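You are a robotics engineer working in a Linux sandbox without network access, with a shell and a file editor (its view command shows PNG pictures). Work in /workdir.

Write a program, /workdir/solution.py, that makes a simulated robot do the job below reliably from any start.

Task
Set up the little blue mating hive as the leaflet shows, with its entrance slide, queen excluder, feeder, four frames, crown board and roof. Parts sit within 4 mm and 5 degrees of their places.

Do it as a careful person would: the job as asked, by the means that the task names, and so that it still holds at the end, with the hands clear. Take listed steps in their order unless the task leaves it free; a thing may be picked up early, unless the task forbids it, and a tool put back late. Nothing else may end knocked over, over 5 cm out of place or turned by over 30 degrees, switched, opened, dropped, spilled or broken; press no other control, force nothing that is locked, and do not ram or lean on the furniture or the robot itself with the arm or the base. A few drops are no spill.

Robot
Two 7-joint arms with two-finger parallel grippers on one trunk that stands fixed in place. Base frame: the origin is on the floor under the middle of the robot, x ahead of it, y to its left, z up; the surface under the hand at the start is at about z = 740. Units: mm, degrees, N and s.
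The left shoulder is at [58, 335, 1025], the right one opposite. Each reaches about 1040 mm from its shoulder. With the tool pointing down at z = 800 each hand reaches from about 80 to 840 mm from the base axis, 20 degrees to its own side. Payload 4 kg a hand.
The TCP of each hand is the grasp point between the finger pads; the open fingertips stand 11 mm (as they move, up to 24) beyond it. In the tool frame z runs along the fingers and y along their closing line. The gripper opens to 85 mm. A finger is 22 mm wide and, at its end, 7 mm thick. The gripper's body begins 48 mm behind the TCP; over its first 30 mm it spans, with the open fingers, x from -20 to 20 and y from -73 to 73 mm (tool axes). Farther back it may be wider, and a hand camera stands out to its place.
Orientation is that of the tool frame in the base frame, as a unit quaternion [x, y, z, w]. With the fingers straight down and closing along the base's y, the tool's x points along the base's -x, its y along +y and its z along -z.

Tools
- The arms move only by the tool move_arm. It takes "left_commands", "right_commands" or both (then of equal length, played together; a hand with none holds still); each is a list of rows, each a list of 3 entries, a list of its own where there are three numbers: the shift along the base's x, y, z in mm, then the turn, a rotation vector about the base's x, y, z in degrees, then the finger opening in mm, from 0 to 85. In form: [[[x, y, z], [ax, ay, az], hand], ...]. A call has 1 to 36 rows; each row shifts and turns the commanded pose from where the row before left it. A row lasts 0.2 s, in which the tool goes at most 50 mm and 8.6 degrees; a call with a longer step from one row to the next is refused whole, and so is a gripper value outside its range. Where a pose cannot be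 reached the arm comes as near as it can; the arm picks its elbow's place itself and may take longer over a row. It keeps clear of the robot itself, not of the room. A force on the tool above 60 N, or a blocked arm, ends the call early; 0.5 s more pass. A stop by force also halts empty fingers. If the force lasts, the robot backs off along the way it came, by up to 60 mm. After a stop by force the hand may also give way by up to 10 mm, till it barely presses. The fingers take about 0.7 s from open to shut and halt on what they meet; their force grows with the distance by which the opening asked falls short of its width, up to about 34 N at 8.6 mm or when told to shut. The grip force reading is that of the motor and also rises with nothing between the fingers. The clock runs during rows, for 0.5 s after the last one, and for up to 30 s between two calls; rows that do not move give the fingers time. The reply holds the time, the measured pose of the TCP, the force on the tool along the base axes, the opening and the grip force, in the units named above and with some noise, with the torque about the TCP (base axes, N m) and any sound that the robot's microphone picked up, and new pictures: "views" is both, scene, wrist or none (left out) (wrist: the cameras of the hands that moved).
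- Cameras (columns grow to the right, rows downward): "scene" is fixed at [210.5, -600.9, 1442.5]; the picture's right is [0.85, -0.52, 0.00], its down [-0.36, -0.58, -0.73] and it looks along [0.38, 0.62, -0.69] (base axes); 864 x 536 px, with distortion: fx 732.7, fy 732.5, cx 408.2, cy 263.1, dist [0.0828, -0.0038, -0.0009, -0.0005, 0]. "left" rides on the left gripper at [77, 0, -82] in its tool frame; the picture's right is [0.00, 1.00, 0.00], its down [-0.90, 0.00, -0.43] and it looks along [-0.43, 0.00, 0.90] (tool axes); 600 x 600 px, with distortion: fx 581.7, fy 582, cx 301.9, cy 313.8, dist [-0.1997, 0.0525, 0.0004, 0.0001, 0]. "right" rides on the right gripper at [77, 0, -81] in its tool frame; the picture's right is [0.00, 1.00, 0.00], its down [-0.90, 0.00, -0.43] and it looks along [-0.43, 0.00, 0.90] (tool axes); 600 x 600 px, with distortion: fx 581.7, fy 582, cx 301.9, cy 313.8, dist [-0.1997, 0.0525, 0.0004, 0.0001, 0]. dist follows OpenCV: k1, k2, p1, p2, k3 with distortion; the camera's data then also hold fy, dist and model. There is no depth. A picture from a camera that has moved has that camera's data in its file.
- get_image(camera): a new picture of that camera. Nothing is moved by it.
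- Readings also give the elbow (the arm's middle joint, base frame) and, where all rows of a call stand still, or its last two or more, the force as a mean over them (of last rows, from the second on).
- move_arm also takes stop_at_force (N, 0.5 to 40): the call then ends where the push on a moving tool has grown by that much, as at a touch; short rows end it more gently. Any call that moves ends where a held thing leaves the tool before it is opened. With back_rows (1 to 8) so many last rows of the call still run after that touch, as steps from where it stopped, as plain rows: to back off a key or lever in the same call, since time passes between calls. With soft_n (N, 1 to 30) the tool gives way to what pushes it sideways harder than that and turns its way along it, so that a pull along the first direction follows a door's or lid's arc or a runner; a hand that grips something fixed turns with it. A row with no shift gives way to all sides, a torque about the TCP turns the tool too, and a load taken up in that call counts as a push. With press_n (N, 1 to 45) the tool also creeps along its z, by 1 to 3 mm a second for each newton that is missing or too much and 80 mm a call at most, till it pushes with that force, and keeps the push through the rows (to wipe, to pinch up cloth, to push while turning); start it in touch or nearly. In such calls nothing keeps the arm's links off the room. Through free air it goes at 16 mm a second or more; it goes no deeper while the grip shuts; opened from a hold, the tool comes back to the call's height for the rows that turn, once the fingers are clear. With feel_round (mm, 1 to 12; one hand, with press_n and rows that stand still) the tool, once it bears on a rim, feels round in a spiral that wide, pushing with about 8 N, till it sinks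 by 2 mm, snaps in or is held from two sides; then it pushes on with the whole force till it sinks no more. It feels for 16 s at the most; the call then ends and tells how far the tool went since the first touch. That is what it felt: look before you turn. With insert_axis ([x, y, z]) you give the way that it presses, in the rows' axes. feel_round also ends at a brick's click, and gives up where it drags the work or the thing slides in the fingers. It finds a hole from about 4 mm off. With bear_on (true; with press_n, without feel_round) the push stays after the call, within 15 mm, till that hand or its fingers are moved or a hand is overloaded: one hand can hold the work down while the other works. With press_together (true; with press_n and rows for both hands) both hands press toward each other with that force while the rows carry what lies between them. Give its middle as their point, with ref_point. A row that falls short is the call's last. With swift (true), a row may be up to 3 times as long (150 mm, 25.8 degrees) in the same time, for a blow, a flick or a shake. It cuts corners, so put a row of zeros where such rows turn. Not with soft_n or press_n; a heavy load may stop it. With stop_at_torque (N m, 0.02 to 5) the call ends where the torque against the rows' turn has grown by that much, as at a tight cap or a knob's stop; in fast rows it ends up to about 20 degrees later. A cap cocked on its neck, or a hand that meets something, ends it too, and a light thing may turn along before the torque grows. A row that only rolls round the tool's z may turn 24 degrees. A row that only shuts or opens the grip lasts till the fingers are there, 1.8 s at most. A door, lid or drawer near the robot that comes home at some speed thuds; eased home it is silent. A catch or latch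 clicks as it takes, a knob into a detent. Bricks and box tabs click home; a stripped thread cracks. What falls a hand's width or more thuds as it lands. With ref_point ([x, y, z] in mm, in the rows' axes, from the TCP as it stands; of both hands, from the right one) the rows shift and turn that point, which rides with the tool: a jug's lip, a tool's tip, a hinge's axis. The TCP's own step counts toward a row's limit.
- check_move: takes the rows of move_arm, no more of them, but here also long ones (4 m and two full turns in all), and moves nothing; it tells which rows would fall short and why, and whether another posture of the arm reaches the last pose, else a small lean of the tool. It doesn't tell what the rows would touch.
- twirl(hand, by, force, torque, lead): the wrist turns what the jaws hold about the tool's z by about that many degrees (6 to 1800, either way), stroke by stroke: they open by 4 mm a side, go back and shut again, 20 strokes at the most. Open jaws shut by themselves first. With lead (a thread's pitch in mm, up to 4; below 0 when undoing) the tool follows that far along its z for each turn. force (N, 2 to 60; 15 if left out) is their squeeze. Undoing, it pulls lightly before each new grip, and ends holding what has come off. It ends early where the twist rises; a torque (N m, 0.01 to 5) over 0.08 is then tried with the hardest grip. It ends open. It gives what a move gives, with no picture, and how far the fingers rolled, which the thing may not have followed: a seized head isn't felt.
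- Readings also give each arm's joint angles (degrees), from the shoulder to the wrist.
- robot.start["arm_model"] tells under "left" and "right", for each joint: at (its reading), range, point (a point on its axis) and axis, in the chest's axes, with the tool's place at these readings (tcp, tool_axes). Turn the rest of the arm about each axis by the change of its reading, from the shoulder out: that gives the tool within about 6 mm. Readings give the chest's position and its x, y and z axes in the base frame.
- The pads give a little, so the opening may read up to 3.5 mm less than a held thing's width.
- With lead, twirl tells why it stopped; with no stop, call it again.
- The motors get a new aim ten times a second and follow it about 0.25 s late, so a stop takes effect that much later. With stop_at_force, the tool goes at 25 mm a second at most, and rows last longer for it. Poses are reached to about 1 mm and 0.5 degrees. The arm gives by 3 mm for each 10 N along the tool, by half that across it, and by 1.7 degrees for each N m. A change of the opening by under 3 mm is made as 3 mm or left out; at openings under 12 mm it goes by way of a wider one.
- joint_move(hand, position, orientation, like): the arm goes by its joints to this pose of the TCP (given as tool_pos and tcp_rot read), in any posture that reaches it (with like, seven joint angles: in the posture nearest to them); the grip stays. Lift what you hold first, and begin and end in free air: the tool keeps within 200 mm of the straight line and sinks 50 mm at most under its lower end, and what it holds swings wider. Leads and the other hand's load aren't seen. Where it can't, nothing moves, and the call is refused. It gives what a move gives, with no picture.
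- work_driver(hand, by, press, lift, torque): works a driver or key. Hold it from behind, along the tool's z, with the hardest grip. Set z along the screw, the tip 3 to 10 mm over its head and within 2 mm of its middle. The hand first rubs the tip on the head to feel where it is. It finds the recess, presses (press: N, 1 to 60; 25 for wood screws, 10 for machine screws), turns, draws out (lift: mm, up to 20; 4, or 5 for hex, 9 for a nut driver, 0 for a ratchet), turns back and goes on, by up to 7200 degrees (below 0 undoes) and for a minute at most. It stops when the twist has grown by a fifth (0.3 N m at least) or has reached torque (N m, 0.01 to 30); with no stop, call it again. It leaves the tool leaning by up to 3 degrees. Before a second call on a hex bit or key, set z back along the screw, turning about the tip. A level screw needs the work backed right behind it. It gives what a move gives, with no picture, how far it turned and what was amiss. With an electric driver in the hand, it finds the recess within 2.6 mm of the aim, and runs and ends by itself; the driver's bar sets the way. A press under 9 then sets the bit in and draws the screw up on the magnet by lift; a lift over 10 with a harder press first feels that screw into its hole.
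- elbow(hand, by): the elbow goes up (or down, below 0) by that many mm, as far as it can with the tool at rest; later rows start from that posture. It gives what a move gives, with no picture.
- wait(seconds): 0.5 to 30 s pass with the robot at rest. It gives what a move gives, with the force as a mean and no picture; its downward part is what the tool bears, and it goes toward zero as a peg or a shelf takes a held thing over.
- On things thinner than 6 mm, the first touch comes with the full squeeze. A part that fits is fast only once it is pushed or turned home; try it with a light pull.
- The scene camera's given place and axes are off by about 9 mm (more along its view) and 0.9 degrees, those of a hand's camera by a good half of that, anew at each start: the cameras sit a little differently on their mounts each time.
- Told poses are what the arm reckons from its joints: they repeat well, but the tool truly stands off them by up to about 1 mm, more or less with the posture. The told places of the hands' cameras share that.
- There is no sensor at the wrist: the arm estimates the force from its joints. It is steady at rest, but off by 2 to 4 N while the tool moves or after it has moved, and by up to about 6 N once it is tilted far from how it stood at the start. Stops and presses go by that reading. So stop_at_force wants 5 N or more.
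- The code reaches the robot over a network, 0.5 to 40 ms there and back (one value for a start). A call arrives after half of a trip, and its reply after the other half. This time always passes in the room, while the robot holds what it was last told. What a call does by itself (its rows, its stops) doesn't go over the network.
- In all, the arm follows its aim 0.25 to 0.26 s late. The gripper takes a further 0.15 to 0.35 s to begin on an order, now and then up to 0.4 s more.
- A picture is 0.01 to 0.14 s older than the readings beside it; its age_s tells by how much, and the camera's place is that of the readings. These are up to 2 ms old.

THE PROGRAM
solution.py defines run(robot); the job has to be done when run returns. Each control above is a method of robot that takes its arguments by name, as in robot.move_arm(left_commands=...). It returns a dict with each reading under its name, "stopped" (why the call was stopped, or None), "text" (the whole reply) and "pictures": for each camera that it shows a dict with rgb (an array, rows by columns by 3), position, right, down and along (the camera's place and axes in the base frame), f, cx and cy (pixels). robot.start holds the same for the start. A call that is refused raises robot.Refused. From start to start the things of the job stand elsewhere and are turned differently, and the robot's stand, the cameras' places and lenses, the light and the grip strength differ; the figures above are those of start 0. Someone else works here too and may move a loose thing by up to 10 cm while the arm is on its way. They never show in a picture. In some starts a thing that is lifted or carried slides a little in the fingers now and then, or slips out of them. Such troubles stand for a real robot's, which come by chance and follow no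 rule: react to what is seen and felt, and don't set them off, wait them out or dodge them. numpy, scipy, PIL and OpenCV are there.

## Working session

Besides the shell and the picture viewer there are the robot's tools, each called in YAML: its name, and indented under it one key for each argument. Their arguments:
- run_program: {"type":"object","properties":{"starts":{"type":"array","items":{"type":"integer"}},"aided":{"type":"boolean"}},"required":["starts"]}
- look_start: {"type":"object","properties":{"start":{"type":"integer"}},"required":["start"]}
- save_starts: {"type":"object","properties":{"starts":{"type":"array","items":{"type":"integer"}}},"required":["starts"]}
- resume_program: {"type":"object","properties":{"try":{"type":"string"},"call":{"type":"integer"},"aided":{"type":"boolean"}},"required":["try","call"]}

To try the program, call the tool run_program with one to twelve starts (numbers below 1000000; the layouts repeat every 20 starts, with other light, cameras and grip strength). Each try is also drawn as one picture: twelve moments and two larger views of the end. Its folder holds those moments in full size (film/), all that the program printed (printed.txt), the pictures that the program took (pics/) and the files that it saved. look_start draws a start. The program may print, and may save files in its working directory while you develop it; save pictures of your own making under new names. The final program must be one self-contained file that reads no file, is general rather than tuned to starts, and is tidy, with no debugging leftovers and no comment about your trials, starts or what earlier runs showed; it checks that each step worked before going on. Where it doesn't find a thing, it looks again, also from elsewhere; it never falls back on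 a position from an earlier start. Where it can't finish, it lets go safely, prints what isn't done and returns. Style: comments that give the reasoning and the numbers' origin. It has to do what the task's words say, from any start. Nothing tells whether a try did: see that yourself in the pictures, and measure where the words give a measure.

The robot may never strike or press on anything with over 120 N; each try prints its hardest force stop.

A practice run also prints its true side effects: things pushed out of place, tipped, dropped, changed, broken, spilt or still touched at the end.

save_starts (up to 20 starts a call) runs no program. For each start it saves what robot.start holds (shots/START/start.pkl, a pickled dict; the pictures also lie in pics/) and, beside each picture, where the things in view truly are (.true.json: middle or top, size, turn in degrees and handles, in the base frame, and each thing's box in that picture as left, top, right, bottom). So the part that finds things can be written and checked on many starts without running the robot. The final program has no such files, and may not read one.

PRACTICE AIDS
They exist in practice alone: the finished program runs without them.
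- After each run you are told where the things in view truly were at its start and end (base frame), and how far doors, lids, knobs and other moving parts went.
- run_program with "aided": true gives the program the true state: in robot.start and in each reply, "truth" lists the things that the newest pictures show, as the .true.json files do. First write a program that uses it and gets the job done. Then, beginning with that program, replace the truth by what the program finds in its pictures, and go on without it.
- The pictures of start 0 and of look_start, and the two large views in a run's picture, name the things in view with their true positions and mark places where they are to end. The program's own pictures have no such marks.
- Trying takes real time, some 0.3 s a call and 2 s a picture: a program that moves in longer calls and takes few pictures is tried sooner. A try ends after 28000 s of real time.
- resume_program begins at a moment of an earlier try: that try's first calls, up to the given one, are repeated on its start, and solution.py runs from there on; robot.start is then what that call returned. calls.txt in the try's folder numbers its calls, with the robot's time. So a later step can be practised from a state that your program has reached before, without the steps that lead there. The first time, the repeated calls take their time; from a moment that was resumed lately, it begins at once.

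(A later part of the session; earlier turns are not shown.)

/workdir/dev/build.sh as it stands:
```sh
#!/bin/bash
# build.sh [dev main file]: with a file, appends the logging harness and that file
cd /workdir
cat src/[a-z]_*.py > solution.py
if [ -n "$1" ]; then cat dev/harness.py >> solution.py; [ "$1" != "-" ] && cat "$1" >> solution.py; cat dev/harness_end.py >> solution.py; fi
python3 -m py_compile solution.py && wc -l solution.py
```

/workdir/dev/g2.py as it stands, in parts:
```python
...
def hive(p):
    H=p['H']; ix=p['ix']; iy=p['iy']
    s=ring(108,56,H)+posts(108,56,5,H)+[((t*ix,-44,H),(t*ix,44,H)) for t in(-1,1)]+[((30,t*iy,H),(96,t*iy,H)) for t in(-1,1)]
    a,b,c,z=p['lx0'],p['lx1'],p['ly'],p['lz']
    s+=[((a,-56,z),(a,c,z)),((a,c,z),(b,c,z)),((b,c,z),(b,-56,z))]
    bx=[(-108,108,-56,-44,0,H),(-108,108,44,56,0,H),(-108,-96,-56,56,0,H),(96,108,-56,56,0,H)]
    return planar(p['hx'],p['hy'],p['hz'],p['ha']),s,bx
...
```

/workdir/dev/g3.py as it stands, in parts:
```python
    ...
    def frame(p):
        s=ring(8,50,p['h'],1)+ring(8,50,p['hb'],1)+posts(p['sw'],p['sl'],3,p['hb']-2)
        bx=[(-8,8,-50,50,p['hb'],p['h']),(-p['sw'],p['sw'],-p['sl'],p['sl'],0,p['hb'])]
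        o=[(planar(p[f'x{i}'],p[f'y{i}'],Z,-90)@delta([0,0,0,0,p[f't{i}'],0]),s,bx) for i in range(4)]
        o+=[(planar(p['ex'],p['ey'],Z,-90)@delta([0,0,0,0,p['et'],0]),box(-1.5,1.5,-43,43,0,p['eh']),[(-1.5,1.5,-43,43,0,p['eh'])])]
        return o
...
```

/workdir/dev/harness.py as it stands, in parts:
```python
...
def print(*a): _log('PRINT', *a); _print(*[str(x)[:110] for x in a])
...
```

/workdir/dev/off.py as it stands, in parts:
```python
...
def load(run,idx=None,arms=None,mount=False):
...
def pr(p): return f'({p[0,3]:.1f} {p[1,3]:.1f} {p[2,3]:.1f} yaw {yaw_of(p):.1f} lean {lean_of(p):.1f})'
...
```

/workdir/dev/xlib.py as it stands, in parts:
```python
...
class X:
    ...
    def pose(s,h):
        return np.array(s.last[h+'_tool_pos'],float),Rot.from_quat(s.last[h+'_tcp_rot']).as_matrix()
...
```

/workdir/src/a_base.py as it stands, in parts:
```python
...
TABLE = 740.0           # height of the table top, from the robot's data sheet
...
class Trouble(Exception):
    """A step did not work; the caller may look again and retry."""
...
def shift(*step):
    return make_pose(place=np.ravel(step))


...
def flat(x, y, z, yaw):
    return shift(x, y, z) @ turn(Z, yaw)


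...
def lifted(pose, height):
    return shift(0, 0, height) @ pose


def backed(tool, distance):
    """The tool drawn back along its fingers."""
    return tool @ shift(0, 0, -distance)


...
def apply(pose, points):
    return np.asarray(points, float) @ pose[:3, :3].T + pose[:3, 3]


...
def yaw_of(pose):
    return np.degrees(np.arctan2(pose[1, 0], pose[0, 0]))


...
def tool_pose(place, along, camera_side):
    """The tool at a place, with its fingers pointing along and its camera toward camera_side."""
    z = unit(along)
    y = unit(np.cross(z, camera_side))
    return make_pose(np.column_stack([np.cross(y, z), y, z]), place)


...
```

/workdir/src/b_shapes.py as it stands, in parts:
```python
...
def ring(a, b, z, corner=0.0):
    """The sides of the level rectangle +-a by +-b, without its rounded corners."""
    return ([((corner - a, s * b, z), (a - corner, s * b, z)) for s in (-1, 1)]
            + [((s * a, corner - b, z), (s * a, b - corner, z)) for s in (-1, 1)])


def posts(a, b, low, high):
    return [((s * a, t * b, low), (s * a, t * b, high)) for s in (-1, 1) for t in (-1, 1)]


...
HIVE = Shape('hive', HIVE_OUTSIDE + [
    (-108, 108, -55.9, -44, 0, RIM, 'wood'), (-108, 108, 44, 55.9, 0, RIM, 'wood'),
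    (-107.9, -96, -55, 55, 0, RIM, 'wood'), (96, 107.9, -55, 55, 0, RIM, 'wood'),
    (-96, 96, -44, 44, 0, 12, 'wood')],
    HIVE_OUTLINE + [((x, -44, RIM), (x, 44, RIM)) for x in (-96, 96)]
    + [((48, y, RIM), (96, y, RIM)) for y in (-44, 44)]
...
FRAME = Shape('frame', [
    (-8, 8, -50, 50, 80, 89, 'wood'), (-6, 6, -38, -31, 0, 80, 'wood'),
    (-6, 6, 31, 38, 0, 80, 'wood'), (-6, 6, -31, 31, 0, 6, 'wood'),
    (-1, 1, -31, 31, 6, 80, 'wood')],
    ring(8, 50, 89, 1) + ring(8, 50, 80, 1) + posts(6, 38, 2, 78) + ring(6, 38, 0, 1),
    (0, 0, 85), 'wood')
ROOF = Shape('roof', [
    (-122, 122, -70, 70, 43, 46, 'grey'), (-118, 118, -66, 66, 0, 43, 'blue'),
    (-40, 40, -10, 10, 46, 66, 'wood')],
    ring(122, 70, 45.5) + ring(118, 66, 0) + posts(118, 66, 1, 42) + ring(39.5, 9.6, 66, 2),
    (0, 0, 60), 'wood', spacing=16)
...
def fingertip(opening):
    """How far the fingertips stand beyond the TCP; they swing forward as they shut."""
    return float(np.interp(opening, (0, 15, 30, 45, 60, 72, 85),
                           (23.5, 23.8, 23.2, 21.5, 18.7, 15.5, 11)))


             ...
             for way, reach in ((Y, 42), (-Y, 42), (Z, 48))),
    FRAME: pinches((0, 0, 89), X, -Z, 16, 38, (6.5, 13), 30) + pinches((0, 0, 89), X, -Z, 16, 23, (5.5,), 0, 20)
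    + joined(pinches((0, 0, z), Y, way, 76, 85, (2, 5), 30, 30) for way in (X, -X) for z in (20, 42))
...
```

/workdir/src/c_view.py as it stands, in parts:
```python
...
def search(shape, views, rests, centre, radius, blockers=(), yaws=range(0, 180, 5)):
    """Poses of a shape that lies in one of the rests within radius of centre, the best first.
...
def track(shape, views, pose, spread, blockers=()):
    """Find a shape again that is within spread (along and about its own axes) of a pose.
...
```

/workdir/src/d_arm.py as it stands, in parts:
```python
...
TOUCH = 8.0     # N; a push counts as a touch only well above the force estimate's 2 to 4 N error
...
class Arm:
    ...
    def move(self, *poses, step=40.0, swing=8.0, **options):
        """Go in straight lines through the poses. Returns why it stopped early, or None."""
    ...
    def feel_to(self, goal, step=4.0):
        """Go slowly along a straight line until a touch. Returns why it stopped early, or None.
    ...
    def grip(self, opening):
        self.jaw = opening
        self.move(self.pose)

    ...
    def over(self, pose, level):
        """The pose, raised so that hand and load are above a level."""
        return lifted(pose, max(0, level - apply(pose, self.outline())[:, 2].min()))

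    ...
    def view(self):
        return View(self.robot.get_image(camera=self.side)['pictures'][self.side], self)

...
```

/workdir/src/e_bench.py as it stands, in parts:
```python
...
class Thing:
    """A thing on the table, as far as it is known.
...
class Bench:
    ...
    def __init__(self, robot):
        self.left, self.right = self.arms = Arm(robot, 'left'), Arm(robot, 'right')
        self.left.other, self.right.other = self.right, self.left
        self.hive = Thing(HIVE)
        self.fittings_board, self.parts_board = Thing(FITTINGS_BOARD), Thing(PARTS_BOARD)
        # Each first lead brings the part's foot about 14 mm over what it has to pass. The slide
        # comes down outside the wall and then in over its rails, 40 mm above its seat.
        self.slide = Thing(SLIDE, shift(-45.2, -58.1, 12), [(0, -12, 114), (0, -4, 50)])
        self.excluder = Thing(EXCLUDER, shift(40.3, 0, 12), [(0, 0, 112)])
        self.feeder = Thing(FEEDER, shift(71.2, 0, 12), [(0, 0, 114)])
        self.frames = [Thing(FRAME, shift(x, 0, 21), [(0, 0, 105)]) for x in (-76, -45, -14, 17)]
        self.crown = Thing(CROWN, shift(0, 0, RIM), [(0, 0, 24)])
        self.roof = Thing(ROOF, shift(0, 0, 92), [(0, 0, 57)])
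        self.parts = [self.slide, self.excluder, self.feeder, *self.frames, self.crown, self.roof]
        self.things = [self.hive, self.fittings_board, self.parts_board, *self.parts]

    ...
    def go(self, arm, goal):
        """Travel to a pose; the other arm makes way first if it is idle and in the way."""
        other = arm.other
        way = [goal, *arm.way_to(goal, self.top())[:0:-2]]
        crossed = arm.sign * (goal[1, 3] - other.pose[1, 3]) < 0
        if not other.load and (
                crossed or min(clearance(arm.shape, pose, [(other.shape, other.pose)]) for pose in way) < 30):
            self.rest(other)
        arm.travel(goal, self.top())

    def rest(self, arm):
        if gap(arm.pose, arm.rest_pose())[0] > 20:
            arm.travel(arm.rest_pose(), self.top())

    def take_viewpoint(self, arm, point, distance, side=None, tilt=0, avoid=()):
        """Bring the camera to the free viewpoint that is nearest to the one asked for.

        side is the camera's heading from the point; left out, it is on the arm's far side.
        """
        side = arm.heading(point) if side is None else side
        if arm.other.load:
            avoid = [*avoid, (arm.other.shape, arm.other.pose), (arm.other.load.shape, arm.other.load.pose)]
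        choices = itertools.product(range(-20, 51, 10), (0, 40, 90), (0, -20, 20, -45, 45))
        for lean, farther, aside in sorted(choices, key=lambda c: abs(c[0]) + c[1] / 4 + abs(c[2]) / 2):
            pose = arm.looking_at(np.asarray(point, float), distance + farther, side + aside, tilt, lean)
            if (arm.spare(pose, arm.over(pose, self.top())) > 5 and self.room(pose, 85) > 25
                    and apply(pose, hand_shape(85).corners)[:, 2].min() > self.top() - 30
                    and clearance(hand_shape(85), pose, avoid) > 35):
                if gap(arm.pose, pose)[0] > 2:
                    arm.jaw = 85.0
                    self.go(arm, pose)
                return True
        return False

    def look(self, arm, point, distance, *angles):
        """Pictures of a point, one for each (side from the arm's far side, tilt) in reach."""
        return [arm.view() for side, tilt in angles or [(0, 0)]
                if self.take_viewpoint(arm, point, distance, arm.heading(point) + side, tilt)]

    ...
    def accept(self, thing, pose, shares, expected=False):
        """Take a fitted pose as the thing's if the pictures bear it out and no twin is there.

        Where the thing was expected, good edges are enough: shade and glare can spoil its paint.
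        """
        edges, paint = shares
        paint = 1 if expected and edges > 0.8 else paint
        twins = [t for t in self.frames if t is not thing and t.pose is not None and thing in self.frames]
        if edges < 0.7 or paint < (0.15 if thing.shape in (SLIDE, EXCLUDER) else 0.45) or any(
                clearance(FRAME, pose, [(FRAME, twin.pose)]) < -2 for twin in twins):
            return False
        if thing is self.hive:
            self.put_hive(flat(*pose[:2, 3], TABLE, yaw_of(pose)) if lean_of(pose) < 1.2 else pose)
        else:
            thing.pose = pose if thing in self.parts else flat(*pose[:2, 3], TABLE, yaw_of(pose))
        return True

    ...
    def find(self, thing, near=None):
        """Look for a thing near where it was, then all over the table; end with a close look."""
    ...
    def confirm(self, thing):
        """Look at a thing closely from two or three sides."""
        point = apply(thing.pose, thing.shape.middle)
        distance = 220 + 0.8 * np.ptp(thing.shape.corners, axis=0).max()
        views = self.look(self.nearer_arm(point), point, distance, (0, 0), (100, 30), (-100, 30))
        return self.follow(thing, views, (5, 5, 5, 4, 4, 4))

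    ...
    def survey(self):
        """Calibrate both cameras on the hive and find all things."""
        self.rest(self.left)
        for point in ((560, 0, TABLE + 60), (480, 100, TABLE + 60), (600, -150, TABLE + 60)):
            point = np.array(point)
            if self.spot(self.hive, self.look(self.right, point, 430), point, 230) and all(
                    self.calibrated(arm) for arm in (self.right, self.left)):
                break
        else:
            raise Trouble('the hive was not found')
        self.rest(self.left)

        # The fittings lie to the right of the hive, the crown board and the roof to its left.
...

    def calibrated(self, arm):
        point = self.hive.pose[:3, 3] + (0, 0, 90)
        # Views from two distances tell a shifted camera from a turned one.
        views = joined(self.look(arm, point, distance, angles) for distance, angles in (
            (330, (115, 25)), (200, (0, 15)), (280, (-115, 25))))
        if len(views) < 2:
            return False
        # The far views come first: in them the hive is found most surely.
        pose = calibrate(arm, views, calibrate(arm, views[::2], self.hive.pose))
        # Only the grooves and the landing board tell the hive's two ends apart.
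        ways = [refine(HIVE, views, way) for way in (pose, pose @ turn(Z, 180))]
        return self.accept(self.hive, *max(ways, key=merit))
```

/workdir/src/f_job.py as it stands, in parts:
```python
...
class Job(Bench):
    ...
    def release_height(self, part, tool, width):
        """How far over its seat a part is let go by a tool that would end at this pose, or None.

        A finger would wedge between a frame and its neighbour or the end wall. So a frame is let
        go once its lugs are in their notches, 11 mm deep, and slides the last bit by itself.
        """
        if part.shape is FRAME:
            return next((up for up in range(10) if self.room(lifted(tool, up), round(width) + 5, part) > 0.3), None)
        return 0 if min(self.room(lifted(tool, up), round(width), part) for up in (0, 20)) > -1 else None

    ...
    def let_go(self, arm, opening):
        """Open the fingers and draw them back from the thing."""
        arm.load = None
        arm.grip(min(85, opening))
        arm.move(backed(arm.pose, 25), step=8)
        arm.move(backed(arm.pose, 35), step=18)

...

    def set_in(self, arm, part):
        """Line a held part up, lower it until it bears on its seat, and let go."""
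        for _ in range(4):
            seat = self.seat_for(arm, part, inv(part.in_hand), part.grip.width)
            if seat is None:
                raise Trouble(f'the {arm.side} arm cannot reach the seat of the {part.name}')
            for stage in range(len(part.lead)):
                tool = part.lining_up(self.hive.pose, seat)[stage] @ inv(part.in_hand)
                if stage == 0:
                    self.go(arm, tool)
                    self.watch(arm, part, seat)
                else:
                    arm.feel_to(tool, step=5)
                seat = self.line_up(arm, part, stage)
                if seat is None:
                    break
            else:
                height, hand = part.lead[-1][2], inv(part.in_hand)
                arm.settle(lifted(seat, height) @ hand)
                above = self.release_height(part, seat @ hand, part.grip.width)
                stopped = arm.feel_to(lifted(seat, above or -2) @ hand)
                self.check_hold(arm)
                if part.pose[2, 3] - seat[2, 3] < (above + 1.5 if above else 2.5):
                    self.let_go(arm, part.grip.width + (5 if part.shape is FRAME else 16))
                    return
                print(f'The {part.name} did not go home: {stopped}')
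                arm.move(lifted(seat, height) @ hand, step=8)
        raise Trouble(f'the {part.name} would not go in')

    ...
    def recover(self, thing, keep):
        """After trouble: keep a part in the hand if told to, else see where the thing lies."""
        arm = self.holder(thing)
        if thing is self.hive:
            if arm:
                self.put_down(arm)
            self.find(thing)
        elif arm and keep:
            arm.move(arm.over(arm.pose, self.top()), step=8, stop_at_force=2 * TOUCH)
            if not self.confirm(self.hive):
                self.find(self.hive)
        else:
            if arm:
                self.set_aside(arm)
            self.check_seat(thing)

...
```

```bash
cd /workdir; cat > dev/ed.py <<'E'
def sub(f, a, b, n=1):
    f={'A':'a_base','B':'b_shapes','C':'c_view','D':'d_arm','E':'e_bench','J':'f_job'}.get(f,f)
    f=f'/workdir/src/{f}.py' if '/' not in f else f
    s=open(f).read(); assert s.count(a)>=1, (f,a); open(f,'w').write(s.replace(a,b,n))
def cut(f, a, b, new):
    """replace from the start of a up to (not including) b"""
    f={'A':'a_base','B':'b_shapes','C':'c_view','D':'d_arm','E':'e_bench','J':'f_job'}.get(f,f)
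    f=f'/workdir/src/{f}.py' if '/' not in f else f
    s=open(f).read(); i=s.index(a); k=s.index(b,i+1) if b else len(s); open(f,'w').write(s[:i]+new+s[k:])
E
cd dev; python3 - <<'E'
from ed import *
sub('B',"ring(122, 70, 45.5) + ring(118, 66, 0) + posts(118, 66, 1, 42) + ring(39.5, 9.6, 66, 2)","ring(121.3, 69.4, 46.2) + ring(118, 66, 0) + posts(118, 66, 1, 42) + ring(39.5, 9.7, 66, 2)")
sub('B',"(-122, 122, -70, 70, 43, 46, 'grey')","(-121.5, 121.5, -69.5, 69.5, 43, 46, 'grey')")
sub('B',"16, 38, (6.5, 13), 30)","16, 38, (6.5, 12), 30)")
sub('E',"Thing(ROOF, shift(0, 0, 92), [(0, 0, 57)])","Thing(ROOF, shift(0, 0, 98), [(0, 0, 51)])")
sub('E',"""        paint = 1 if expected and edges > 0.8 else paint
""","""        if expected and (edges > 0.8 or (edges > 0.6 and paint > 0.75)):
            edges = paint = 1
""")
sub('E',"Where the thing was expected, good edges are enough: shade and glare can spoil its paint.","Where the thing was expected, good edges or good paint will do: shade and glare spoil either.")
sub('E',"""                    self.go(arm, pose)
                return True
""","""                    try:
                        self.go(arm, pose)
                    except Trouble as trouble:
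                        print(f'Looking from where the hand got to: {trouble}')
                return True
""")
sub('E',"""        return [arm.view() for side, tilt in angles or [(0, 0)]
""","""        other = arm.other
        if other.load and norm(other.pose[:2, 3] - point[:2]) < 300:
            aside = shift(0, point[1] + other.sign * 300 - other.pose[1, 3], 0) @ other.pose
            other.move(other.over(other.pose, self.top()), other.over(aside, self.top()), step=25)
        return [arm.view() for side, tilt in angles or [(0, 0)]
""")
cut('E',"        for point in ((560, 0, TABLE + 60)","        self.rest(self.left)\n\n        # The fittings",'''        if not any(self.sight_hive(np.array([x, y, TABLE + 60]))
                   and self.calibrated(self.right) and self.calibrated(self.left)
                   for x, y in ((560, 0), (480, 100), (600, -150), (680, 100), (450, -100))):
            raise Trouble('the hive was not found')
''')
sub('E',"""    def calibrated(self, arm):
""",'''    def sight_hive(self, point):
        """A first, rough pose of the hive; its height is left free, as the camera may be off."""
        self.right.mount_error = self.left.mount_error = np.eye(4)
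        views = self.look(self.right, point, 430)
        found = [track(HIVE, views, pose, (10, 10, 15, 1, 1, 3)) for pose, _ in
                 search(HIVE, views, [shift(0, 0, TABLE)], point, 230, yaws=range(0, 360, 5))[:3]]
        pose, (edges, _) = max(found, key=merit, default=(None, (0, 0)))
        self.hive.pose = flat(*pose[:2, 3], TABLE, yaw_of(pose)) if edges > 0.6 else None
        return edges > 0.6

    def calibrated(self, arm):
''')
sub('J',"""            return next((up for up in range(10) if""","""            return next((up for up in range(12) if""")
sub('J',"go once its lugs are in their notches, 11 mm deep, and slides the last bit by itself.","go once its lugs are in their notches, 11 mm deep, and then pressed home from above.")
sub('J',"""                if part.pose[2, 3] - seat[2, 3] < (above + 1.5 if above else 2.5):
                    self.let_go(arm, part.grip.width + (5 if part.shape is FRAME else 16))
                    return
""","""                if part.pose[2, 3] - seat[2, 3] < above + 2.5:
                    if part.shape is FRAME:
                        self.press_frame(arm, seat)
                    self.let_go(arm, arm.jaw if part.shape is FRAME else part.grip.width + 16)
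                    return
""")
sub('J',"""    def set_in(self, arm, part):
""",'''    def press_frame(self, arm, seat):
        """Let a frame go into its notches, and level it there with the shut fingers."""
        frame, arm.load = arm.load, None
        top = apply(seat, (0, 0, 89))
        tool = tool_pose(top + fingertip(0) * Z, -Z, np.cross(arm.pose[:3, 1], -Z))
        arm.grip(frame.grip.width + 5)
        arm.move(backed(arm.pose, 15), lifted(tool, 15), step=8)
        arm.grip(0)
        arm.feel_to(lifted(tool, -3))
        frame.pose = seat

    def set_in(self, arm, part):
''')
sub('J',"""        arm.load = None
        arm.grip(min(85, opening))
""","""        arm.load = None
        if opening != arm.jaw:
            arm.grip(min(85, opening))
""")
sub('J',"""            arm.move(arm.over(arm.pose, self.top()), step=8, stop_at_force=2 * TOUCH)
            if not self.confirm(self.hive):
                self.find(self.hive)
""","""            arm.move(arm.over(arm.pose, self.top()), step=8, stop_at_force=2 * TOUCH)
""")
E
cd ..; dev/build.sh -; cd dev; python3 - <<'E'
from off import *
print(tool_pose((0,0,0),-Z,np.cross([0,1,0],-Z)).round(2))
vs,arms=load('015_start5')
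for v in vs:
    views=[v]
    found = [track(HIVE, views, pose, (10, 10, 15, 1, 1, 3)) for pose, _ in search(HIVE, views, [shift(0, 0, TABLE)], np.array([500,0,800]), 230, yaws=range(0, 360, 5))[:3]]
    print([(pr(p),np.round(s,2).tolist()) for p,s in found])
E
```

```text
1779 solution.py
[[-1.  0. -0.  0.]
 [ 0.  1. -0.  0.]
 [ 0. -0. -1.  0.]
 [ 0.  0.  0.  1.]]
[('(469.3 15.2 730.9 yaw -34.1 lean 0.6)', [0.96, 0.92]), ('(470.7 16.4 731.9 yaw 145.8 lean 1.4)', [0.73, 0.92]), ('(456.8 20.5 730.2 yaw -34.2 lean 1.2)', [0.82, 0.92])]
[('(467.5 18.0 729.6 yaw -34.1 lean 0.8)', [0.9, 0.65]), ('(484.7 32.3 750.2 yaw -35.3 lean 1.2)', [0.57, 0.75]), ('(468.0 17.0 729.5 yaw 146.0 lean 0.2)', [0.79, 0.93])]
[('(471.0 11.8 732.6 yaw 145.9 lean 0.5)', [0.9, 0.56]), ('(471.3 12.7 732.0 yaw -34.3 lean 0.8)', [0.84, 0.79]), ('(428.6 51.3 719.1 yaw -48.3 lean 1.6)', [0.47, 0.76])]
```

run_program:
  starts: [0,1,2,4,5,7,9,10,11,12,13,14]

```text
start 0: the program ran to its end; ended at 764 s after 411 calls; force stops 0; side effects: none; picture: runs/016_start0/film.png
truly, at the start (base frame, mm): mating hive middle [614.0, 82.0, 801.0], turned 98.0 degrees; entrance slide middle [524.0, -292.0, 752.0], turned -16.0 degrees; queen excluder middle [625.0, -321.0, 796.0], turned -88.0 degrees; fondant feeder middle [468.0, -94.0, 796.0], turned -174.0 degrees; foundation frame middle [616.0, -110.0, 792.0], turned -88.0 degrees; foundation frame middle [618.0, -160.0, 792.0], turned -88.0 degrees; foundation frame middle [620.0, -209.0, 792.0], turned -88.0 degrees; foundation frame middle [622.0, -259.0, 792.0], turned -88.0 degrees; crown board middle [449.0, 395.0, 759.0], turned -93.0 degrees; hive roof middle [606.0, 386.0, 781.0], turned -93.0 degrees;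 mating hive parts board middle [534.0, 390.0, 744.0], turned -93.0 degrees; mating hive fittings board middle [556.0, -217.0, 758.0], turned -88.0 degrees
truly, at the end (base frame, mm): mating hive middle [460.0, 107.0, 801.0], turned -90.0 degrees; entrance slide middle [402.0, 151.0, 787.0], turned -90.0 degrees; hive roof middle [472.0, 106.0, 871.0], turned -90.0 degrees; mating hive parts board middle [534.0, 390.0, 744.0], turned -93.0 degrees; mating hive fittings board middle [556.0, -217.0, 758.0], turned -88.0 degrees
Trying again: the queen excluder is not where it was
The hive is set up.

start 1: the program ran to its end; ended at 141 s after 49 calls; force stops 0; side effects: none; picture: runs/016_start1/film.png
truly, at the start (base frame, mm): mating hive middle [581.0, 148.0, 801.0], turned 98.0 degrees; entrance slide middle [431.0, -289.0, 747.0], turned -79.0 degrees; queen excluder middle [623.0, -286.0, 796.0], turned -88.0 degrees; fondant feeder middle [491.0, -98.0, 796.0], turned -151.0 degrees; foundation frame middle [618.0, -75.0, 792.0], turned -88.0 degrees; foundation frame middle [619.0, -125.0, 792.0], turned -88.0 degrees; foundation frame middle [620.0, -175.0, 792.0], turned -88.0 degrees; foundation frame middle [622.0, -225.0, 792.0], turned -88.0 degrees; crown board middle [456.0, 448.0, 759.0], turned -95.0 degrees; hive roof middle [613.0, 434.0, 781.0], turned -95.0 degrees; mating hive fittings board middle [556.0, -182.0, 758.0], turned -88.0 degrees; mating hive parts board middle [541.0, 441.0, 744.0], turned -95.0 degrees
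truly, at the end (base frame, mm): mating hive middle [581.0, 148.0, 801.0], turned 98.0 degrees; entrance slide middle [431.0, -289.0, 747.0], turned -79.0 degrees; queen excluder middle [623.0, -286.0, 796.0], turned -88.0 degrees; fondant feeder middle [491.0, -98.0, 796.0], turned -151.0 degrees; foundation frame middle [618.0, -75.0, 792.0], turned -88.0 degrees; foundation frame middle [619.0, -125.0, 792.0], turned -88.0 degrees; foundation frame middle [620.0, -175.0, 792.0], turned -88.0 degrees; foundation frame middle [622.0, -225.0, 792.0], turned -88.0 degrees; crown board middle [456.0, 448.0, 759.0], turned -95.0 degrees; hive roof middle [613.0, 434.0, 781.0], turned -95.0 degrees; mating hive fittings board middle [556.0, -182.0, 758.0], turned -88.0 degrees
DEV dev stop in find

start 2: the program ran to its end; ended at 1084 s after 407 calls; force stops 0; side effects: none; picture: runs/016_start2/film.png
truly, at the start (base frame, mm): mating hive middle [596.0, -29.0, 801.0], turned -95.0 degrees; entrance slide middle [402.0, -334.0, 761.0], turned -56.0 degrees; queen excluder middle [551.0, -422.0, 796.0], turned -91.0 degrees; fondant feeder middle [418.0, -254.0, 796.0], turned -91.0 degrees; foundation frame middle [554.0, -211.0, 792.0], turned -91.0 degrees; foundation frame middle [553.0, -261.0, 792.0], turned -91.0 degrees; foundation frame middle [553.0, -311.0, 792.0], turned -91.0 degrees; foundation frame middle [552.0, -361.0, 792.0], turned -91.0 degrees; crown board middle [396.0, 243.0, 759.0], turned -88.0 degrees; hive roof middle [553.0, 247.0, 781.0], turned -88.0 degrees; mating hive parts board middle [481.0, 245.0, 744.0], turned -88.0 degrees; mating hive fittings board middle [488.0, -315.0, 758.0], turned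 -91.0 degrees
truly, at the end (base frame, mm): mating hive middle [460.0, -26.0, 801.0], turned -90.0 degrees; entrance slide middle [362.0, 7.0, 744.0], turned -157.0 degrees; queen excluder middle [551.0, -422.0, 796.0], turned -91.0 degrees; fondant feeder middle [418.0, -254.0, 796.0], turned -91.0 degrees; foundation frame middle [554.0, -211.0, 792.0], turned -91.0 degrees; foundation frame middle [553.0, -261.0, 792.0], turned -91.0 degrees; foundation frame middle [553.0, -311.0, 792.0], turned -91.0 degrees; foundation frame middle [552.0, -361.0, 792.0], turned -91.0 degrees; crown board middle [396.0, 243.0, 759.0], turned -88.0 degrees; hive roof middle [553.0, 247.0, 781.0], turned -88.0 degrees; mating hive fittings board middle [488.0, -315.0, 758.0], turned -91.0 degrees; mating hive parts board middle [481.0, 245.0, 744.0], turned -88.0 degrees
Trying again: the left arm was stopped: stopped in row 1 (left hand): the held thing left the tool; the comman
Stopped: the entrance slide could not be put in its place. Not in place: entrance slide, queen excluder, feeder, frame, frame, frame, frame, crown board, roof

start 4: the program ran to its end; ended at 675 s after 397 calls; force stops 0; side effects: none; picture: runs/016_start4/film.png
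truly, at the start (base frame, mm): mating hive middle [617.0, -17.0, 801.0], turned 172.0 degrees; entrance slide middle [494.0, -433.0, 752.0], turned -92.0 degrees; queen excluder middle [611.0, -403.0, 796.0], turned -88.0 degrees; fondant feeder middle [492.0, -227.0, 796.0], turned 177.0 degrees; foundation frame middle [603.0, -192.0, 792.0], turned -88.0 degrees; foundation frame middle [605.0, -242.0, 792.0], turned -88.0 degrees; foundation frame middle [607.0, -291.0, 792.0], turned -88.0 degrees; foundation frame middle [609.0, -341.0, 792.0], turned -88.0 degrees; crown board middle [460.0, 275.0, 759.0], turned -90.0 degrees; hive roof middle [617.0, 275.0, 781.0], turned -90.0 degrees; mating hive fittings board middle [542.0, -299.0, 758.0], turned -88.0 degrees; mating hive parts board middle [545.0, 275.0, 744.0], turned -90.0 degrees
truly, at the end (base frame, mm): mating hive middle [459.0, 0.0, 801.0], turned -91.0 degrees; entrance slide middle [402.0, 46.0, 787.0], turned -91.0 degrees; hive roof middle [470.0, 0.0, 871.0], turned -91.0 degrees; mating hive fittings board middle [542.0, -299.0, 758.0], turned -88.0 degrees; mating hive parts board middle [545.0, 275.0, 744.0], turned -90.0 degrees
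Trying again: the grip on the crown board failed: stopped in row 4 (left hand): the force on the tool changed 
The hive is set up.

start 5: the program ran to its end; ended at 964 s after 390 calls; force stops 0; side effects: none; picture: runs/016_start5/film.png
truly, at the start (base frame, mm): mating hive middle [456.0, 0.0, 801.0], turned -34.0 degrees; entrance slide middle [420.0, -326.0, 752.0], turned -46.0 degrees; queen excluder middle [510.0, -421.0, 796.0], turned -90.0 degrees; fondant feeder middle [400.0, -186.0, 796.0], turned -34.0 degrees; foundation frame middle [510.0, -210.0, 792.0], turned -90.0 degrees; foundation frame middle [510.0, -260.0, 792.0], turned -90.0 degrees; foundation frame middle [510.0, -310.0, 792.0], turned -90.0 degrees; foundation frame middle [510.0, -360.0, 792.0], turned -90.0 degrees; crown board middle [359.0, 285.0, 759.0], turned -92.0 degrees; hive roof middle [516.0, 280.0, 781.0], turned -92.0 degrees; mating hive fittings board middle [445.0, -315.0, 758.0], turned -90.0 degrees; mating hive leaflet middle [784.0, -14.0, 873.0], turned -99.0 degrees; mating hive parts board middle [444.0, 282.0, 744.0], turned -92.0 degrees
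truly, at the end (base frame, mm): mating hive middle [458.0, 14.0, 801.0], turned -90.0 degrees; entrance slide middle [420.0, -323.0, 752.0], turned -48.0 degrees; queen excluder middle [510.0, -421.0, 796.0], turned -90.0 degrees; fondant feeder middle [400.0, -186.0, 796.0], turned -34.0 degrees; foundation frame middle [510.0, -210.0, 792.0], turned -90.0 degrees; foundation frame middle [510.0, -260.0, 792.0], turned -90.0 degrees; foundation frame middle [510.0, -310.0, 792.0], turned -90.0 degrees; foundation frame middle [510.0, -360.0, 792.0], turned -90.0 degrees; crown board middle [359.0, 285.0, 759.0], turned -92.0 degrees; hive roof middle [516.0, 280.0, 781.0], turned -92.0 degrees; mating hive fittings board middle [445.0, -315.0, 758.0], turned -90.0 degrees; mating hive parts board middle [444.0, 282.0, 744.0], turned -92.0 degrees
Stopped: the entrance slide could not be put in its place. Not in place: entrance slide, queen excluder, feeder, frame, frame, frame, frame, crown board, roof

start 7: the program ran to its end; ended at 699 s after 391 calls; force stops 0; side effects: none; picture: runs/016_start7/film.png
truly, at the start (base frame, mm): mating hive middle [513.0, 28.0, 801.0], turned -133.0 degrees; entrance slide middle [441.0, -312.0, 761.0], turned -26.0 degrees; queen excluder middle [609.0, -364.0, 796.0], turned -86.0 degrees; fondant feeder middle [497.0, -219.0, 796.0], turned 13.0 degrees; foundation frame middle [597.0, -155.0, 792.0], turned -86.0 degrees; foundation frame middle [600.0, -205.0, 792.0], turned -86.0 degrees; foundation frame middle [603.0, -255.0, 792.0], turned -86.0 degrees; foundation frame middle [606.0, -305.0, 792.0], turned -86.0 degrees; crown board middle [465.0, 346.0, 759.0], turned -100.0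 degrees; hive roof middle [619.0, 319.0, 781.0], turned -100.0 degrees; mating hive fittings board middle [538.0, -264.0, 758.0], turned -86.0 degrees; mating hive parts board middle [548.0, 331.0, 744.0], turned -100.0 degrees
truly, at the end (base frame, mm): mating hive middle [460.0, 16.0, 801.0], turned -90.0 degrees; entrance slide middle [402.0, 62.0, 787.0], turned -90.0 degrees; hive roof middle [472.0, 14.0, 871.0], turned -90.0 degrees; mating hive parts board middle [548.0, 331.0, 744.0], turned -100.0 degrees; mating hive fittings board middle [538.0, -264.0, 758.0], turned -86.0 degrees
The hive is set up.

start 9: the program ran to its end; ended at 678 s after 392 calls; force stops 0; side effects: none; picture: runs/016_start9/film.png
truly, at the start (base frame, mm): mating hive middle [552.0, -106.0, 801.0], turned -159.0 degrees; entrance slide middle [513.0, -395.0, 752.0], turned 67.0 degrees; queen excluder middle [614.0, -477.0, 796.0], turned -89.0 degrees; fondant feeder middle [498.0, -312.0, 796.0], turned 47.0 degrees; foundation frame middle [611.0, -266.0, 792.0], turned -89.0 degrees; foundation frame middle [611.0, -316.0, 792.0], turned -89.0 degrees; foundation frame middle [612.0, -366.0, 792.0], turned -89.0 degrees; foundation frame middle [613.0, -416.0, 792.0], turned -89.0 degrees; crown board middle [453.0, 241.0, 759.0], turned -96.0 degrees; hive roof middle [609.0, 226.0, 781.0], turned -96.0 degrees; mating hive fittings board middle [547.0, -372.0, 758.0], turned -89.0 degrees; mating hive parts board middle [537.0, 233.0, 744.0], turned -96.0 degrees; mating hive leaflet middle [867.0, -80.0, 873.0], turned -107.0 degrees
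truly, at the end (base frame, mm): mating hive middle [460.0, -39.0, 801.0], turned -90.0 degrees; entrance slide middle [403.0, 7.0, 787.0], turned -90.0 degrees; hive roof middle [471.0, -40.0, 871.0], turned -90.0 degrees; mating hive fittings board middle [547.0, -372.0, 758.0], turned -89.0 degrees; mating hive parts board middle [537.0, 233.0, 744.0], turned -96.0 degrees
The hive is set up.

start 10: the program ran to its end; ended at 624 s after 365 calls; force stops 0; side effects: none; picture: runs/016_start10/film.png
truly, at the start (base frame, mm): mating hive middle [592.0, -39.0, 801.0], turned -96.0 degrees; entrance slide middle [624.0, -463.0, 749.0], turned -166.0 degrees; queen excluder middle [723.0, -421.0, 796.0], turned -88.0 degrees; fondant feeder middle [565.0, -256.0, 796.0], turned -51.0 degrees; foundation frame middle [715.0, -210.0, 792.0], turned -88.0 degrees; foundation frame middle [717.0, -260.0, 792.0], turned -88.0 degrees; foundation frame middle [719.0, -310.0, 792.0], turned -88.0 degrees; foundation frame middle [721.0, -360.0, 792.0], turned -88.0 degrees; crown board middle [562.0, 248.0, 759.0], turned -84.0 degrees; hive roof middle [718.0, 264.0, 781.0], turned -84.0 degrees; mating hive fittings board middle [654.0, -318.0, 758.0], turned -88.0 degrees; mating hive parts board middle [647.0, 257.0, 744.0], turned -84.0 degrees
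truly, at the end (base frame, mm): mating hive middle [544.0, -19.0, 801.0], turned -90.0 degrees; entrance slide middle [486.0, 26.0, 787.0], turned -90.0 degrees; hive roof middle [554.0, -20.0, 871.0], turned -90.0 degrees; mating hive fittings board middle [654.0, -318.0, 758.0], turned -88.0 degrees; mating hive parts board middle [647.0, 257.0, 744.0], turned -84.0 degrees
The hive is set up.

start 11: the program ran to its end; ended at 945 s after 498 calls; force stops 0; side effects: none; picture: runs/016_start11/film.png
truly, at the start (base frame, mm): mating hive middle [458.0, 22.0, 801.0], turned -136.0 degrees; entrance slide middle [482.0, -255.0, 752.0], turned -38.0 degrees; queen excluder middle [560.0, -371.0, 796.0], turned -90.0 degrees; fondant feeder middle [422.0, -191.0, 796.0], turned 93.0 degrees; foundation frame middle [560.0, -160.0, 792.0], turned -90.0 degrees; foundation frame middle [560.0, -210.0, 792.0], turned -90.0 degrees; foundation frame middle [560.0, -260.0, 792.0], turned -90.0 degrees; foundation frame middle [560.0, -310.0, 792.0], turned -90.0 degrees; crown board middle [404.0, 320.0, 759.0], turned -87.0 degrees; hive roof middle [560.0, 329.0, 781.0], turned -87.0 degrees; mating hive fittings board middle [495.0, -265.0, 758.0], turned -90.0 degrees; mating hive parts board middle [488.0, 325.0, 744.0], turned -87.0 degrees; mating hive leaflet middle [827.0, -67.0, 873.0], turned -73.0 degrees
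truly, at the end (base frame, mm): mating hive middle [460.0, 10.0, 801.0], turned -90.0 degrees; hive roof middle [470.0, 10.0, 871.0], turned -89.0 degrees; mating hive parts board middle [488.0, 325.0, 744.0], turned -87.0 degrees; mating hive fittings board middle [495.0, -265.0, 758.0], turned -90.0 degrees
The hive is set up.

start 12: the program ran to its end; ended at 913 s after 472 calls; force stops 0; side effects: none; picture: runs/016_start12/film.png
truly, at the start (base frame, mm): mating hive middle [654.0, 94.0, 801.0], turned 74.0 degrees; entrance slide middle [430.0, -302.0, 752.0], turned 47.0 degrees; queen excluder middle [595.0, -310.0, 796.0], turned -94.0 degrees; fondant feeder middle [484.0, -73.0, 796.0], turned 122.0 degrees; foundation frame middle [609.0, -99.0, 792.0], turned -94.0 degrees; foundation frame middle [605.0, -149.0, 792.0], turned -94.0 degrees; foundation frame middle [602.0, -199.0, 792.0], turned -94.0 degrees; foundation frame middle [599.0, -249.0, 792.0], turned -94.0 degrees; crown board middle [455.0, 380.0, 759.0], turned -91.0 degrees; hive roof middle [612.0, 376.0, 781.0], turned -91.0 degrees; mating hive fittings board middle [537.0, -200.0, 758.0], turned -94.0 degrees; mating hive parts board middle [540.0, 378.0, 744.0], turned -91.0 degrees
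truly, at the end (base frame, mm): mating hive middle [460.0, 108.0, 801.0], turned -90.0 degrees; entrance slide middle [402.0, 154.0, 787.0], turned -90.0 degrees; hive roof middle [473.0, 107.0, 871.0], turned -90.0 degrees; mating hive parts board middle [540.0, 378.0, 744.0], turned -91.0 degrees; mating hive fittings board middle [537.0, -200.0, 758.0], turned -94.0 degrees
The queen excluder did not go home: stopped in row 5 (right hand): the force on the tool changed by as much as
Trying again: the right arm was stopped: stopped in row 13 (right hand): the held thing left the tool; the com
Trying again: the frame is not where it was
Trying again: the frame is not where it was
Trying again: the roof has slipped out
The hive is set up.

start 13: the program ran to its end; ended at 898 s after 413 calls; force stops 0; side effects: none; picture: runs/016_start13/film.png
truly, at the start (base frame, mm): mating hive middle [543.0, 48.0, 801.0], turned -171.0 degrees; entrance slide middle [496.0, -300.0, 752.0], turned -48.0 degrees; queen excluder middle [588.0, -329.0, 796.0], turned -94.0 degrees; fondant feeder middle [500.0, -126.0, 796.0], turned -165.0 degrees; foundation frame middle [603.0, -118.0, 792.0], turned -94.0 degrees; foundation frame middle [599.0, -168.0, 792.0], turned -94.0 degrees; foundation frame middle [596.0, -218.0, 792.0], turned -94.0 degrees; foundation frame middle [592.0, -268.0, 792.0], turned -94.0 degrees; crown board middle [463.0, 366.0, 759.0], turned -88.0 degrees; hive roof middle [682.0, 334.0, 779.0], turned -86.0 degrees; mating hive parts board middle [548.0, 370.0, 744.0], turned -88.0 degrees; mating hive fittings board middle [530.0, -218.0, 758.0], turned -94.0 degrees; mating hive leaflet middle [878.0, 93.0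, 873.0], turned -92.0 degrees
truly, at the end (base frame, mm): mating hive middle [460.0, 75.0, 801.0], turned -90.0 degrees; entrance slide middle [403.0, 121.0, 787.0], turned -90.0 degrees; queen excluder middle [471.0, 35.0, 800.0], turned -90.0 degrees; fondant feeder middle [472.0, 5.0, 800.0], turned -90.0 degrees; foundation frame middle [472.0, 58.0, 806.0], turned -90.0 degrees; crown board middle [543.0, 327.0, 759.0], turned -88.0 degrees; hive roof middle [682.0, 334.0, 779.0], turned -86.0 degrees; mating hive parts board middle [548.0, 370.0, 744.0], turned -88.0 degrees; mating hive fittings board middle [530.0, -218.0, 758.0], turned -94.0 degrees
Trying again: the queen excluder has slipped out
Looking from where the hand got to: the right arm was stopped: stopped in row 2 (right hand): the held thing l
Trying again: the right arm was stopped: stopped in row 18 (right hand): the held thing left the tool; the com
Trying again: the frame has slipped out
Trying again: lifting the crown board failed: stopped in row 4 (left hand): the held thing left the tool; the 
Trying again: the grip on the crown board failed: the fingers hold 0.0 mm
DEV dev stop

start 14: the program ran to its end; ended at 803 s after 463 calls; force stops 0; side effects: none; picture: runs/016_start14/film.png
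truly, at the start (base frame, mm): mating hive middle [659.0, 20.0, 801.0], turned -3.0 degrees; entrance slide middle [547.0, -323.0, 752.0], turned 49.0 degrees; queen excluder middle [648.0, -420.0, 796.0], turned -92.0 degrees; fondant feeder middle [512.0, -198.0, 796.0], turned 24.0 degrees; foundation frame middle [655.0, -209.0, 792.0], turned -92.0 degrees; foundation frame middle [653.0, -259.0, 792.0], turned -92.0 degrees; foundation frame middle [652.0, -309.0, 792.0], turned -92.0 degrees; foundation frame middle [650.0, -359.0, 792.0], turned -92.0 degrees; crown board middle [511.0, 299.0, 759.0], turned -97.0 degrees; hive roof middle [667.0, 278.0, 781.0], turned -97.0 degrees; mating hive fittings board middle [587.0, -312.0, 758.0], turned -92.0 degrees; mating hive parts board middle [595.0, 288.0, 744.0], turned -97.0 degrees
truly, at the end (base frame, mm): mating hive middle [482.0, 8.0, 801.0], turned -90.0 degrees; entrance slide middle [425.0, 53.0, 787.0], turned -90.0 degrees; hive roof middle [492.0, 7.0, 871.0], turned -90.0 degrees; mating hive fittings board middle [587.0, -312.0, 758.0], turned -92.0 degrees; mating hive parts board middle [595.0, 288.0, 744.0], turned -97.0 degrees
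Trying again: lifting the frame failed: stopped in row 4 (right hand): the held thing left the tool; the comma
The crown board did not go home: stopped in row 5 (left hand): the force on the tool changed by as much as was
The hive is set up.
```

```bash
cd /workdir; cat > dev/ev.py <<'E'
"""ev.py RUNPREFIX : slips and troubles"""
import sys,glob,re,numpy as np
for d in sorted(glob.glob(f'/workdir/runs/{sys.argv[1]}_*'),key=lambda s:int(s.split('start')[-1])):
    L=open(d+'/log.txt').read().split('\n'); M={l.split()[0]:l for l in open(d+'/moves.txt') if l[0]!=' '}
    print('==',d.split('/')[-1]); last=None
    for l in L:
        m=re.match(r'\[(\d+) (\d+)s\]',l)
        if not m: continue
        if ' shut_on ' in l and 'opening' in l: last=m; fresh=True; name=l.split('shut_on ')[1].split(' opening')[0]
        if 'left the tool' in l and 'STOP' in l or 'slipped' in l:
            a,b=M.get(last.group(1),''),M.get(m.group(1),'')
            pa,pb=[np.array(re.search(r'\[(.*?)\]',x).group(1).split(),float) if x else np.zeros(3) for x in (a,b)]
            print('  SLIP',l[:12],name,'dt',int(m.group(2))-int(last.group(2)),'moved',np.round(pb-pa),b.split("jaw")[-1][:50].strip())
        elif 'PRINT' in l and 'left the tool' not in l: print('  ',l[:110])
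        elif '<genexpr>' in l and 'OK' in l and 'moved' in l:
            v=[np.array(x.split(),float) for x in re.findall(r'\[([-\d. ]+)\]',l.split('moved')[1])]
            if np.linalg.norm(v[0])>3 or np.linalg.norm(v[1])>3: print('  slid',l[:12],l.split('OK')[1].split('(')[0],v[0],v[1])
E
python3 dev/ev.py 016
```

```text
== 016_start0
   [162 396s] PRINT Trying again: the queen excluder is not where it was
   [409 751s] PRINT The hive is set up.
== 016_start1
   [49 141s] PRINT DEV dev stop in find
== 016_start2
  slid [91 231s]      entrance slide  [ 0.3 -5.  -6.3] [-4.3 -0.4 -1.9]
  SLIP [93 236s] ST entrance slide dt 34 moved [-222.  138.    7.] 0 ['line_up', 'settle', '_move'] stopped in row 1
   [406 1075s] PRINT Stopped: the entrance slide could not be put in its place. Not in place: entrance slide, que
== 016_start4
  slid [77 201s]      entrance slide  [0.1 2.5 1. ] [ 3.3 -0.4 -0.3]
  slid [93 232s]      entrance slide  [-0.9 -1.8 -2.6] [-2.6 -0.2 -0.5]
  slid [225 429s]     frame  [ 1.2 -0.1 -5.6] [-0.4  0.2 -0.4]
   [323 550s] PRINT Trying again: the grip on the crown board failed: stopped in row 4 (left hand): the force on 
   [395 662s] PRINT The hive is set up.
== 016_start5
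   [389 960s] PRINT Stopped: the entrance slide could not be put in its place. Not in place: entrance slide, quee
== 016_start7
  slid [245 499s]     frame  [ 0.3 -3.5 -2.4] [-0.1 -0.   0.1]
   [389 686s] PRINT The hive is set up.
== 016_start9
   [390 664s] PRINT The hive is set up.
== 016_start10
   [363 610s] PRINT The hive is set up.
== 016_start11
   [496 930s] PRINT The hive is set up.
== 016_start12
   [144 321s] PRINT The queen excluder did not go home: stopped in row 5 (right hand): the force on the tool chan
  slid [148 325s]     queen excluder  [-0.7 -0.  -5.1] [-1.   0.2 -0.7]
  slid [238 452s]     frame  [-0.4 -0.8 -5.7] [-0.4 -0.1 -0.2]
  SLIP [270 492s] S frame dt 4 moved [-70. 124. 121.] 0 ['go', 'travel', '_move'] stopped in row 13 (ri
   [284 542s] PRINT Trying again: the frame is not where it was
   [331 627s] PRINT Trying again: the frame is not where it was
  slid [438 801s]     roof  [  0.1   0.3 -11.2] [-0.1  0.1 -0.1]
  SLIP [450 815s] S roof dt 20 moved [-141. -269.  148.] 0 ['set_in', 'feel_to', '_move'] stopped in row 2
  SLIP [450 815s] P roof dt 20 moved [-141. -269.  148.] 0 ['set_in', 'feel_to', '_move'] stopped in row 2
   [471 907s] PRINT The hive is set up.
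== 016_start13
  SLIP [141 305s] S queen excluder dt 29 moved [-117.  364.   35.] 0 ['set_in', 'feel_to', '_move'] stopped in row 2
  SLIP [141 305s] P queen excluder dt 29 moved [-117.  364.   35.] 0 ['set_in', 'feel_to', '_move'] stopped in row 2
  SLIP [142 306s] S queen excluder dt 30 moved [-127.  333.   86.] 0 ['rest', 'travel', '_move'] stopped in row 2 (r
  SLIP [237 510s] S frame dt 5 moved [-100.  190.  120.] 0 ['go', 'travel', '_move'] stopped in row 18 (ri
  slid [346 708s]     frame  [-0.9 -0.2 -3.9] [-0.4  0.2 -0.2]
  SLIP [354 720s] S frame dt 20 moved [-121.  327.   58.] 0 ['set_in', 'feel_to', '_move'] stopped in row 1
  SLIP [354 720s] P frame dt 20 moved [-121.  327.   58.] 0 ['set_in', 'feel_to', '_move'] stopped in row 1
  SLIP [388 853s] S crown board dt 1 moved [-0.  1. 30.] 0 ['fetch', 'take', '_move'] stopped in row 4 (le
   [413 898s] PRINT Trying again: the grip on the crown board failed: the fingers hold 0.0 mm
   [413 898s] PRINT DEV dev stop
== 016_start14
  slid [257 478s]     frame  [ 0.6  1.6 -4.8] [ 0.3  0.3 -0.5]
  SLIP [291 517s] S frame dt 2 moved [ 0.  0. 30.] 0 ['fetch', 'take', '_move'] stopped in row 4 (ri
  slid [353 622s]     crown board  [ 1.4  2.8 -1. ] [ 0.1 -0.7  1.2]
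   [362 635s] PRINT The crown board did not go home: stopped in row 5 (left hand): the force on the tool changed 
  slid [412 728s]     roof  [1.1 3.1 3.5] [-0.3 -0.5  0.3]
  slid [417 735s]     roof  [ 0.5  1.  -4.1] [-0.4  0.   0.7]
  slid [451 776s]     roof  [ 2.5  3.4 -0.6] [-0.5 -0.1  0.8]
   [461 789s] PRINT The hive is set up.
```

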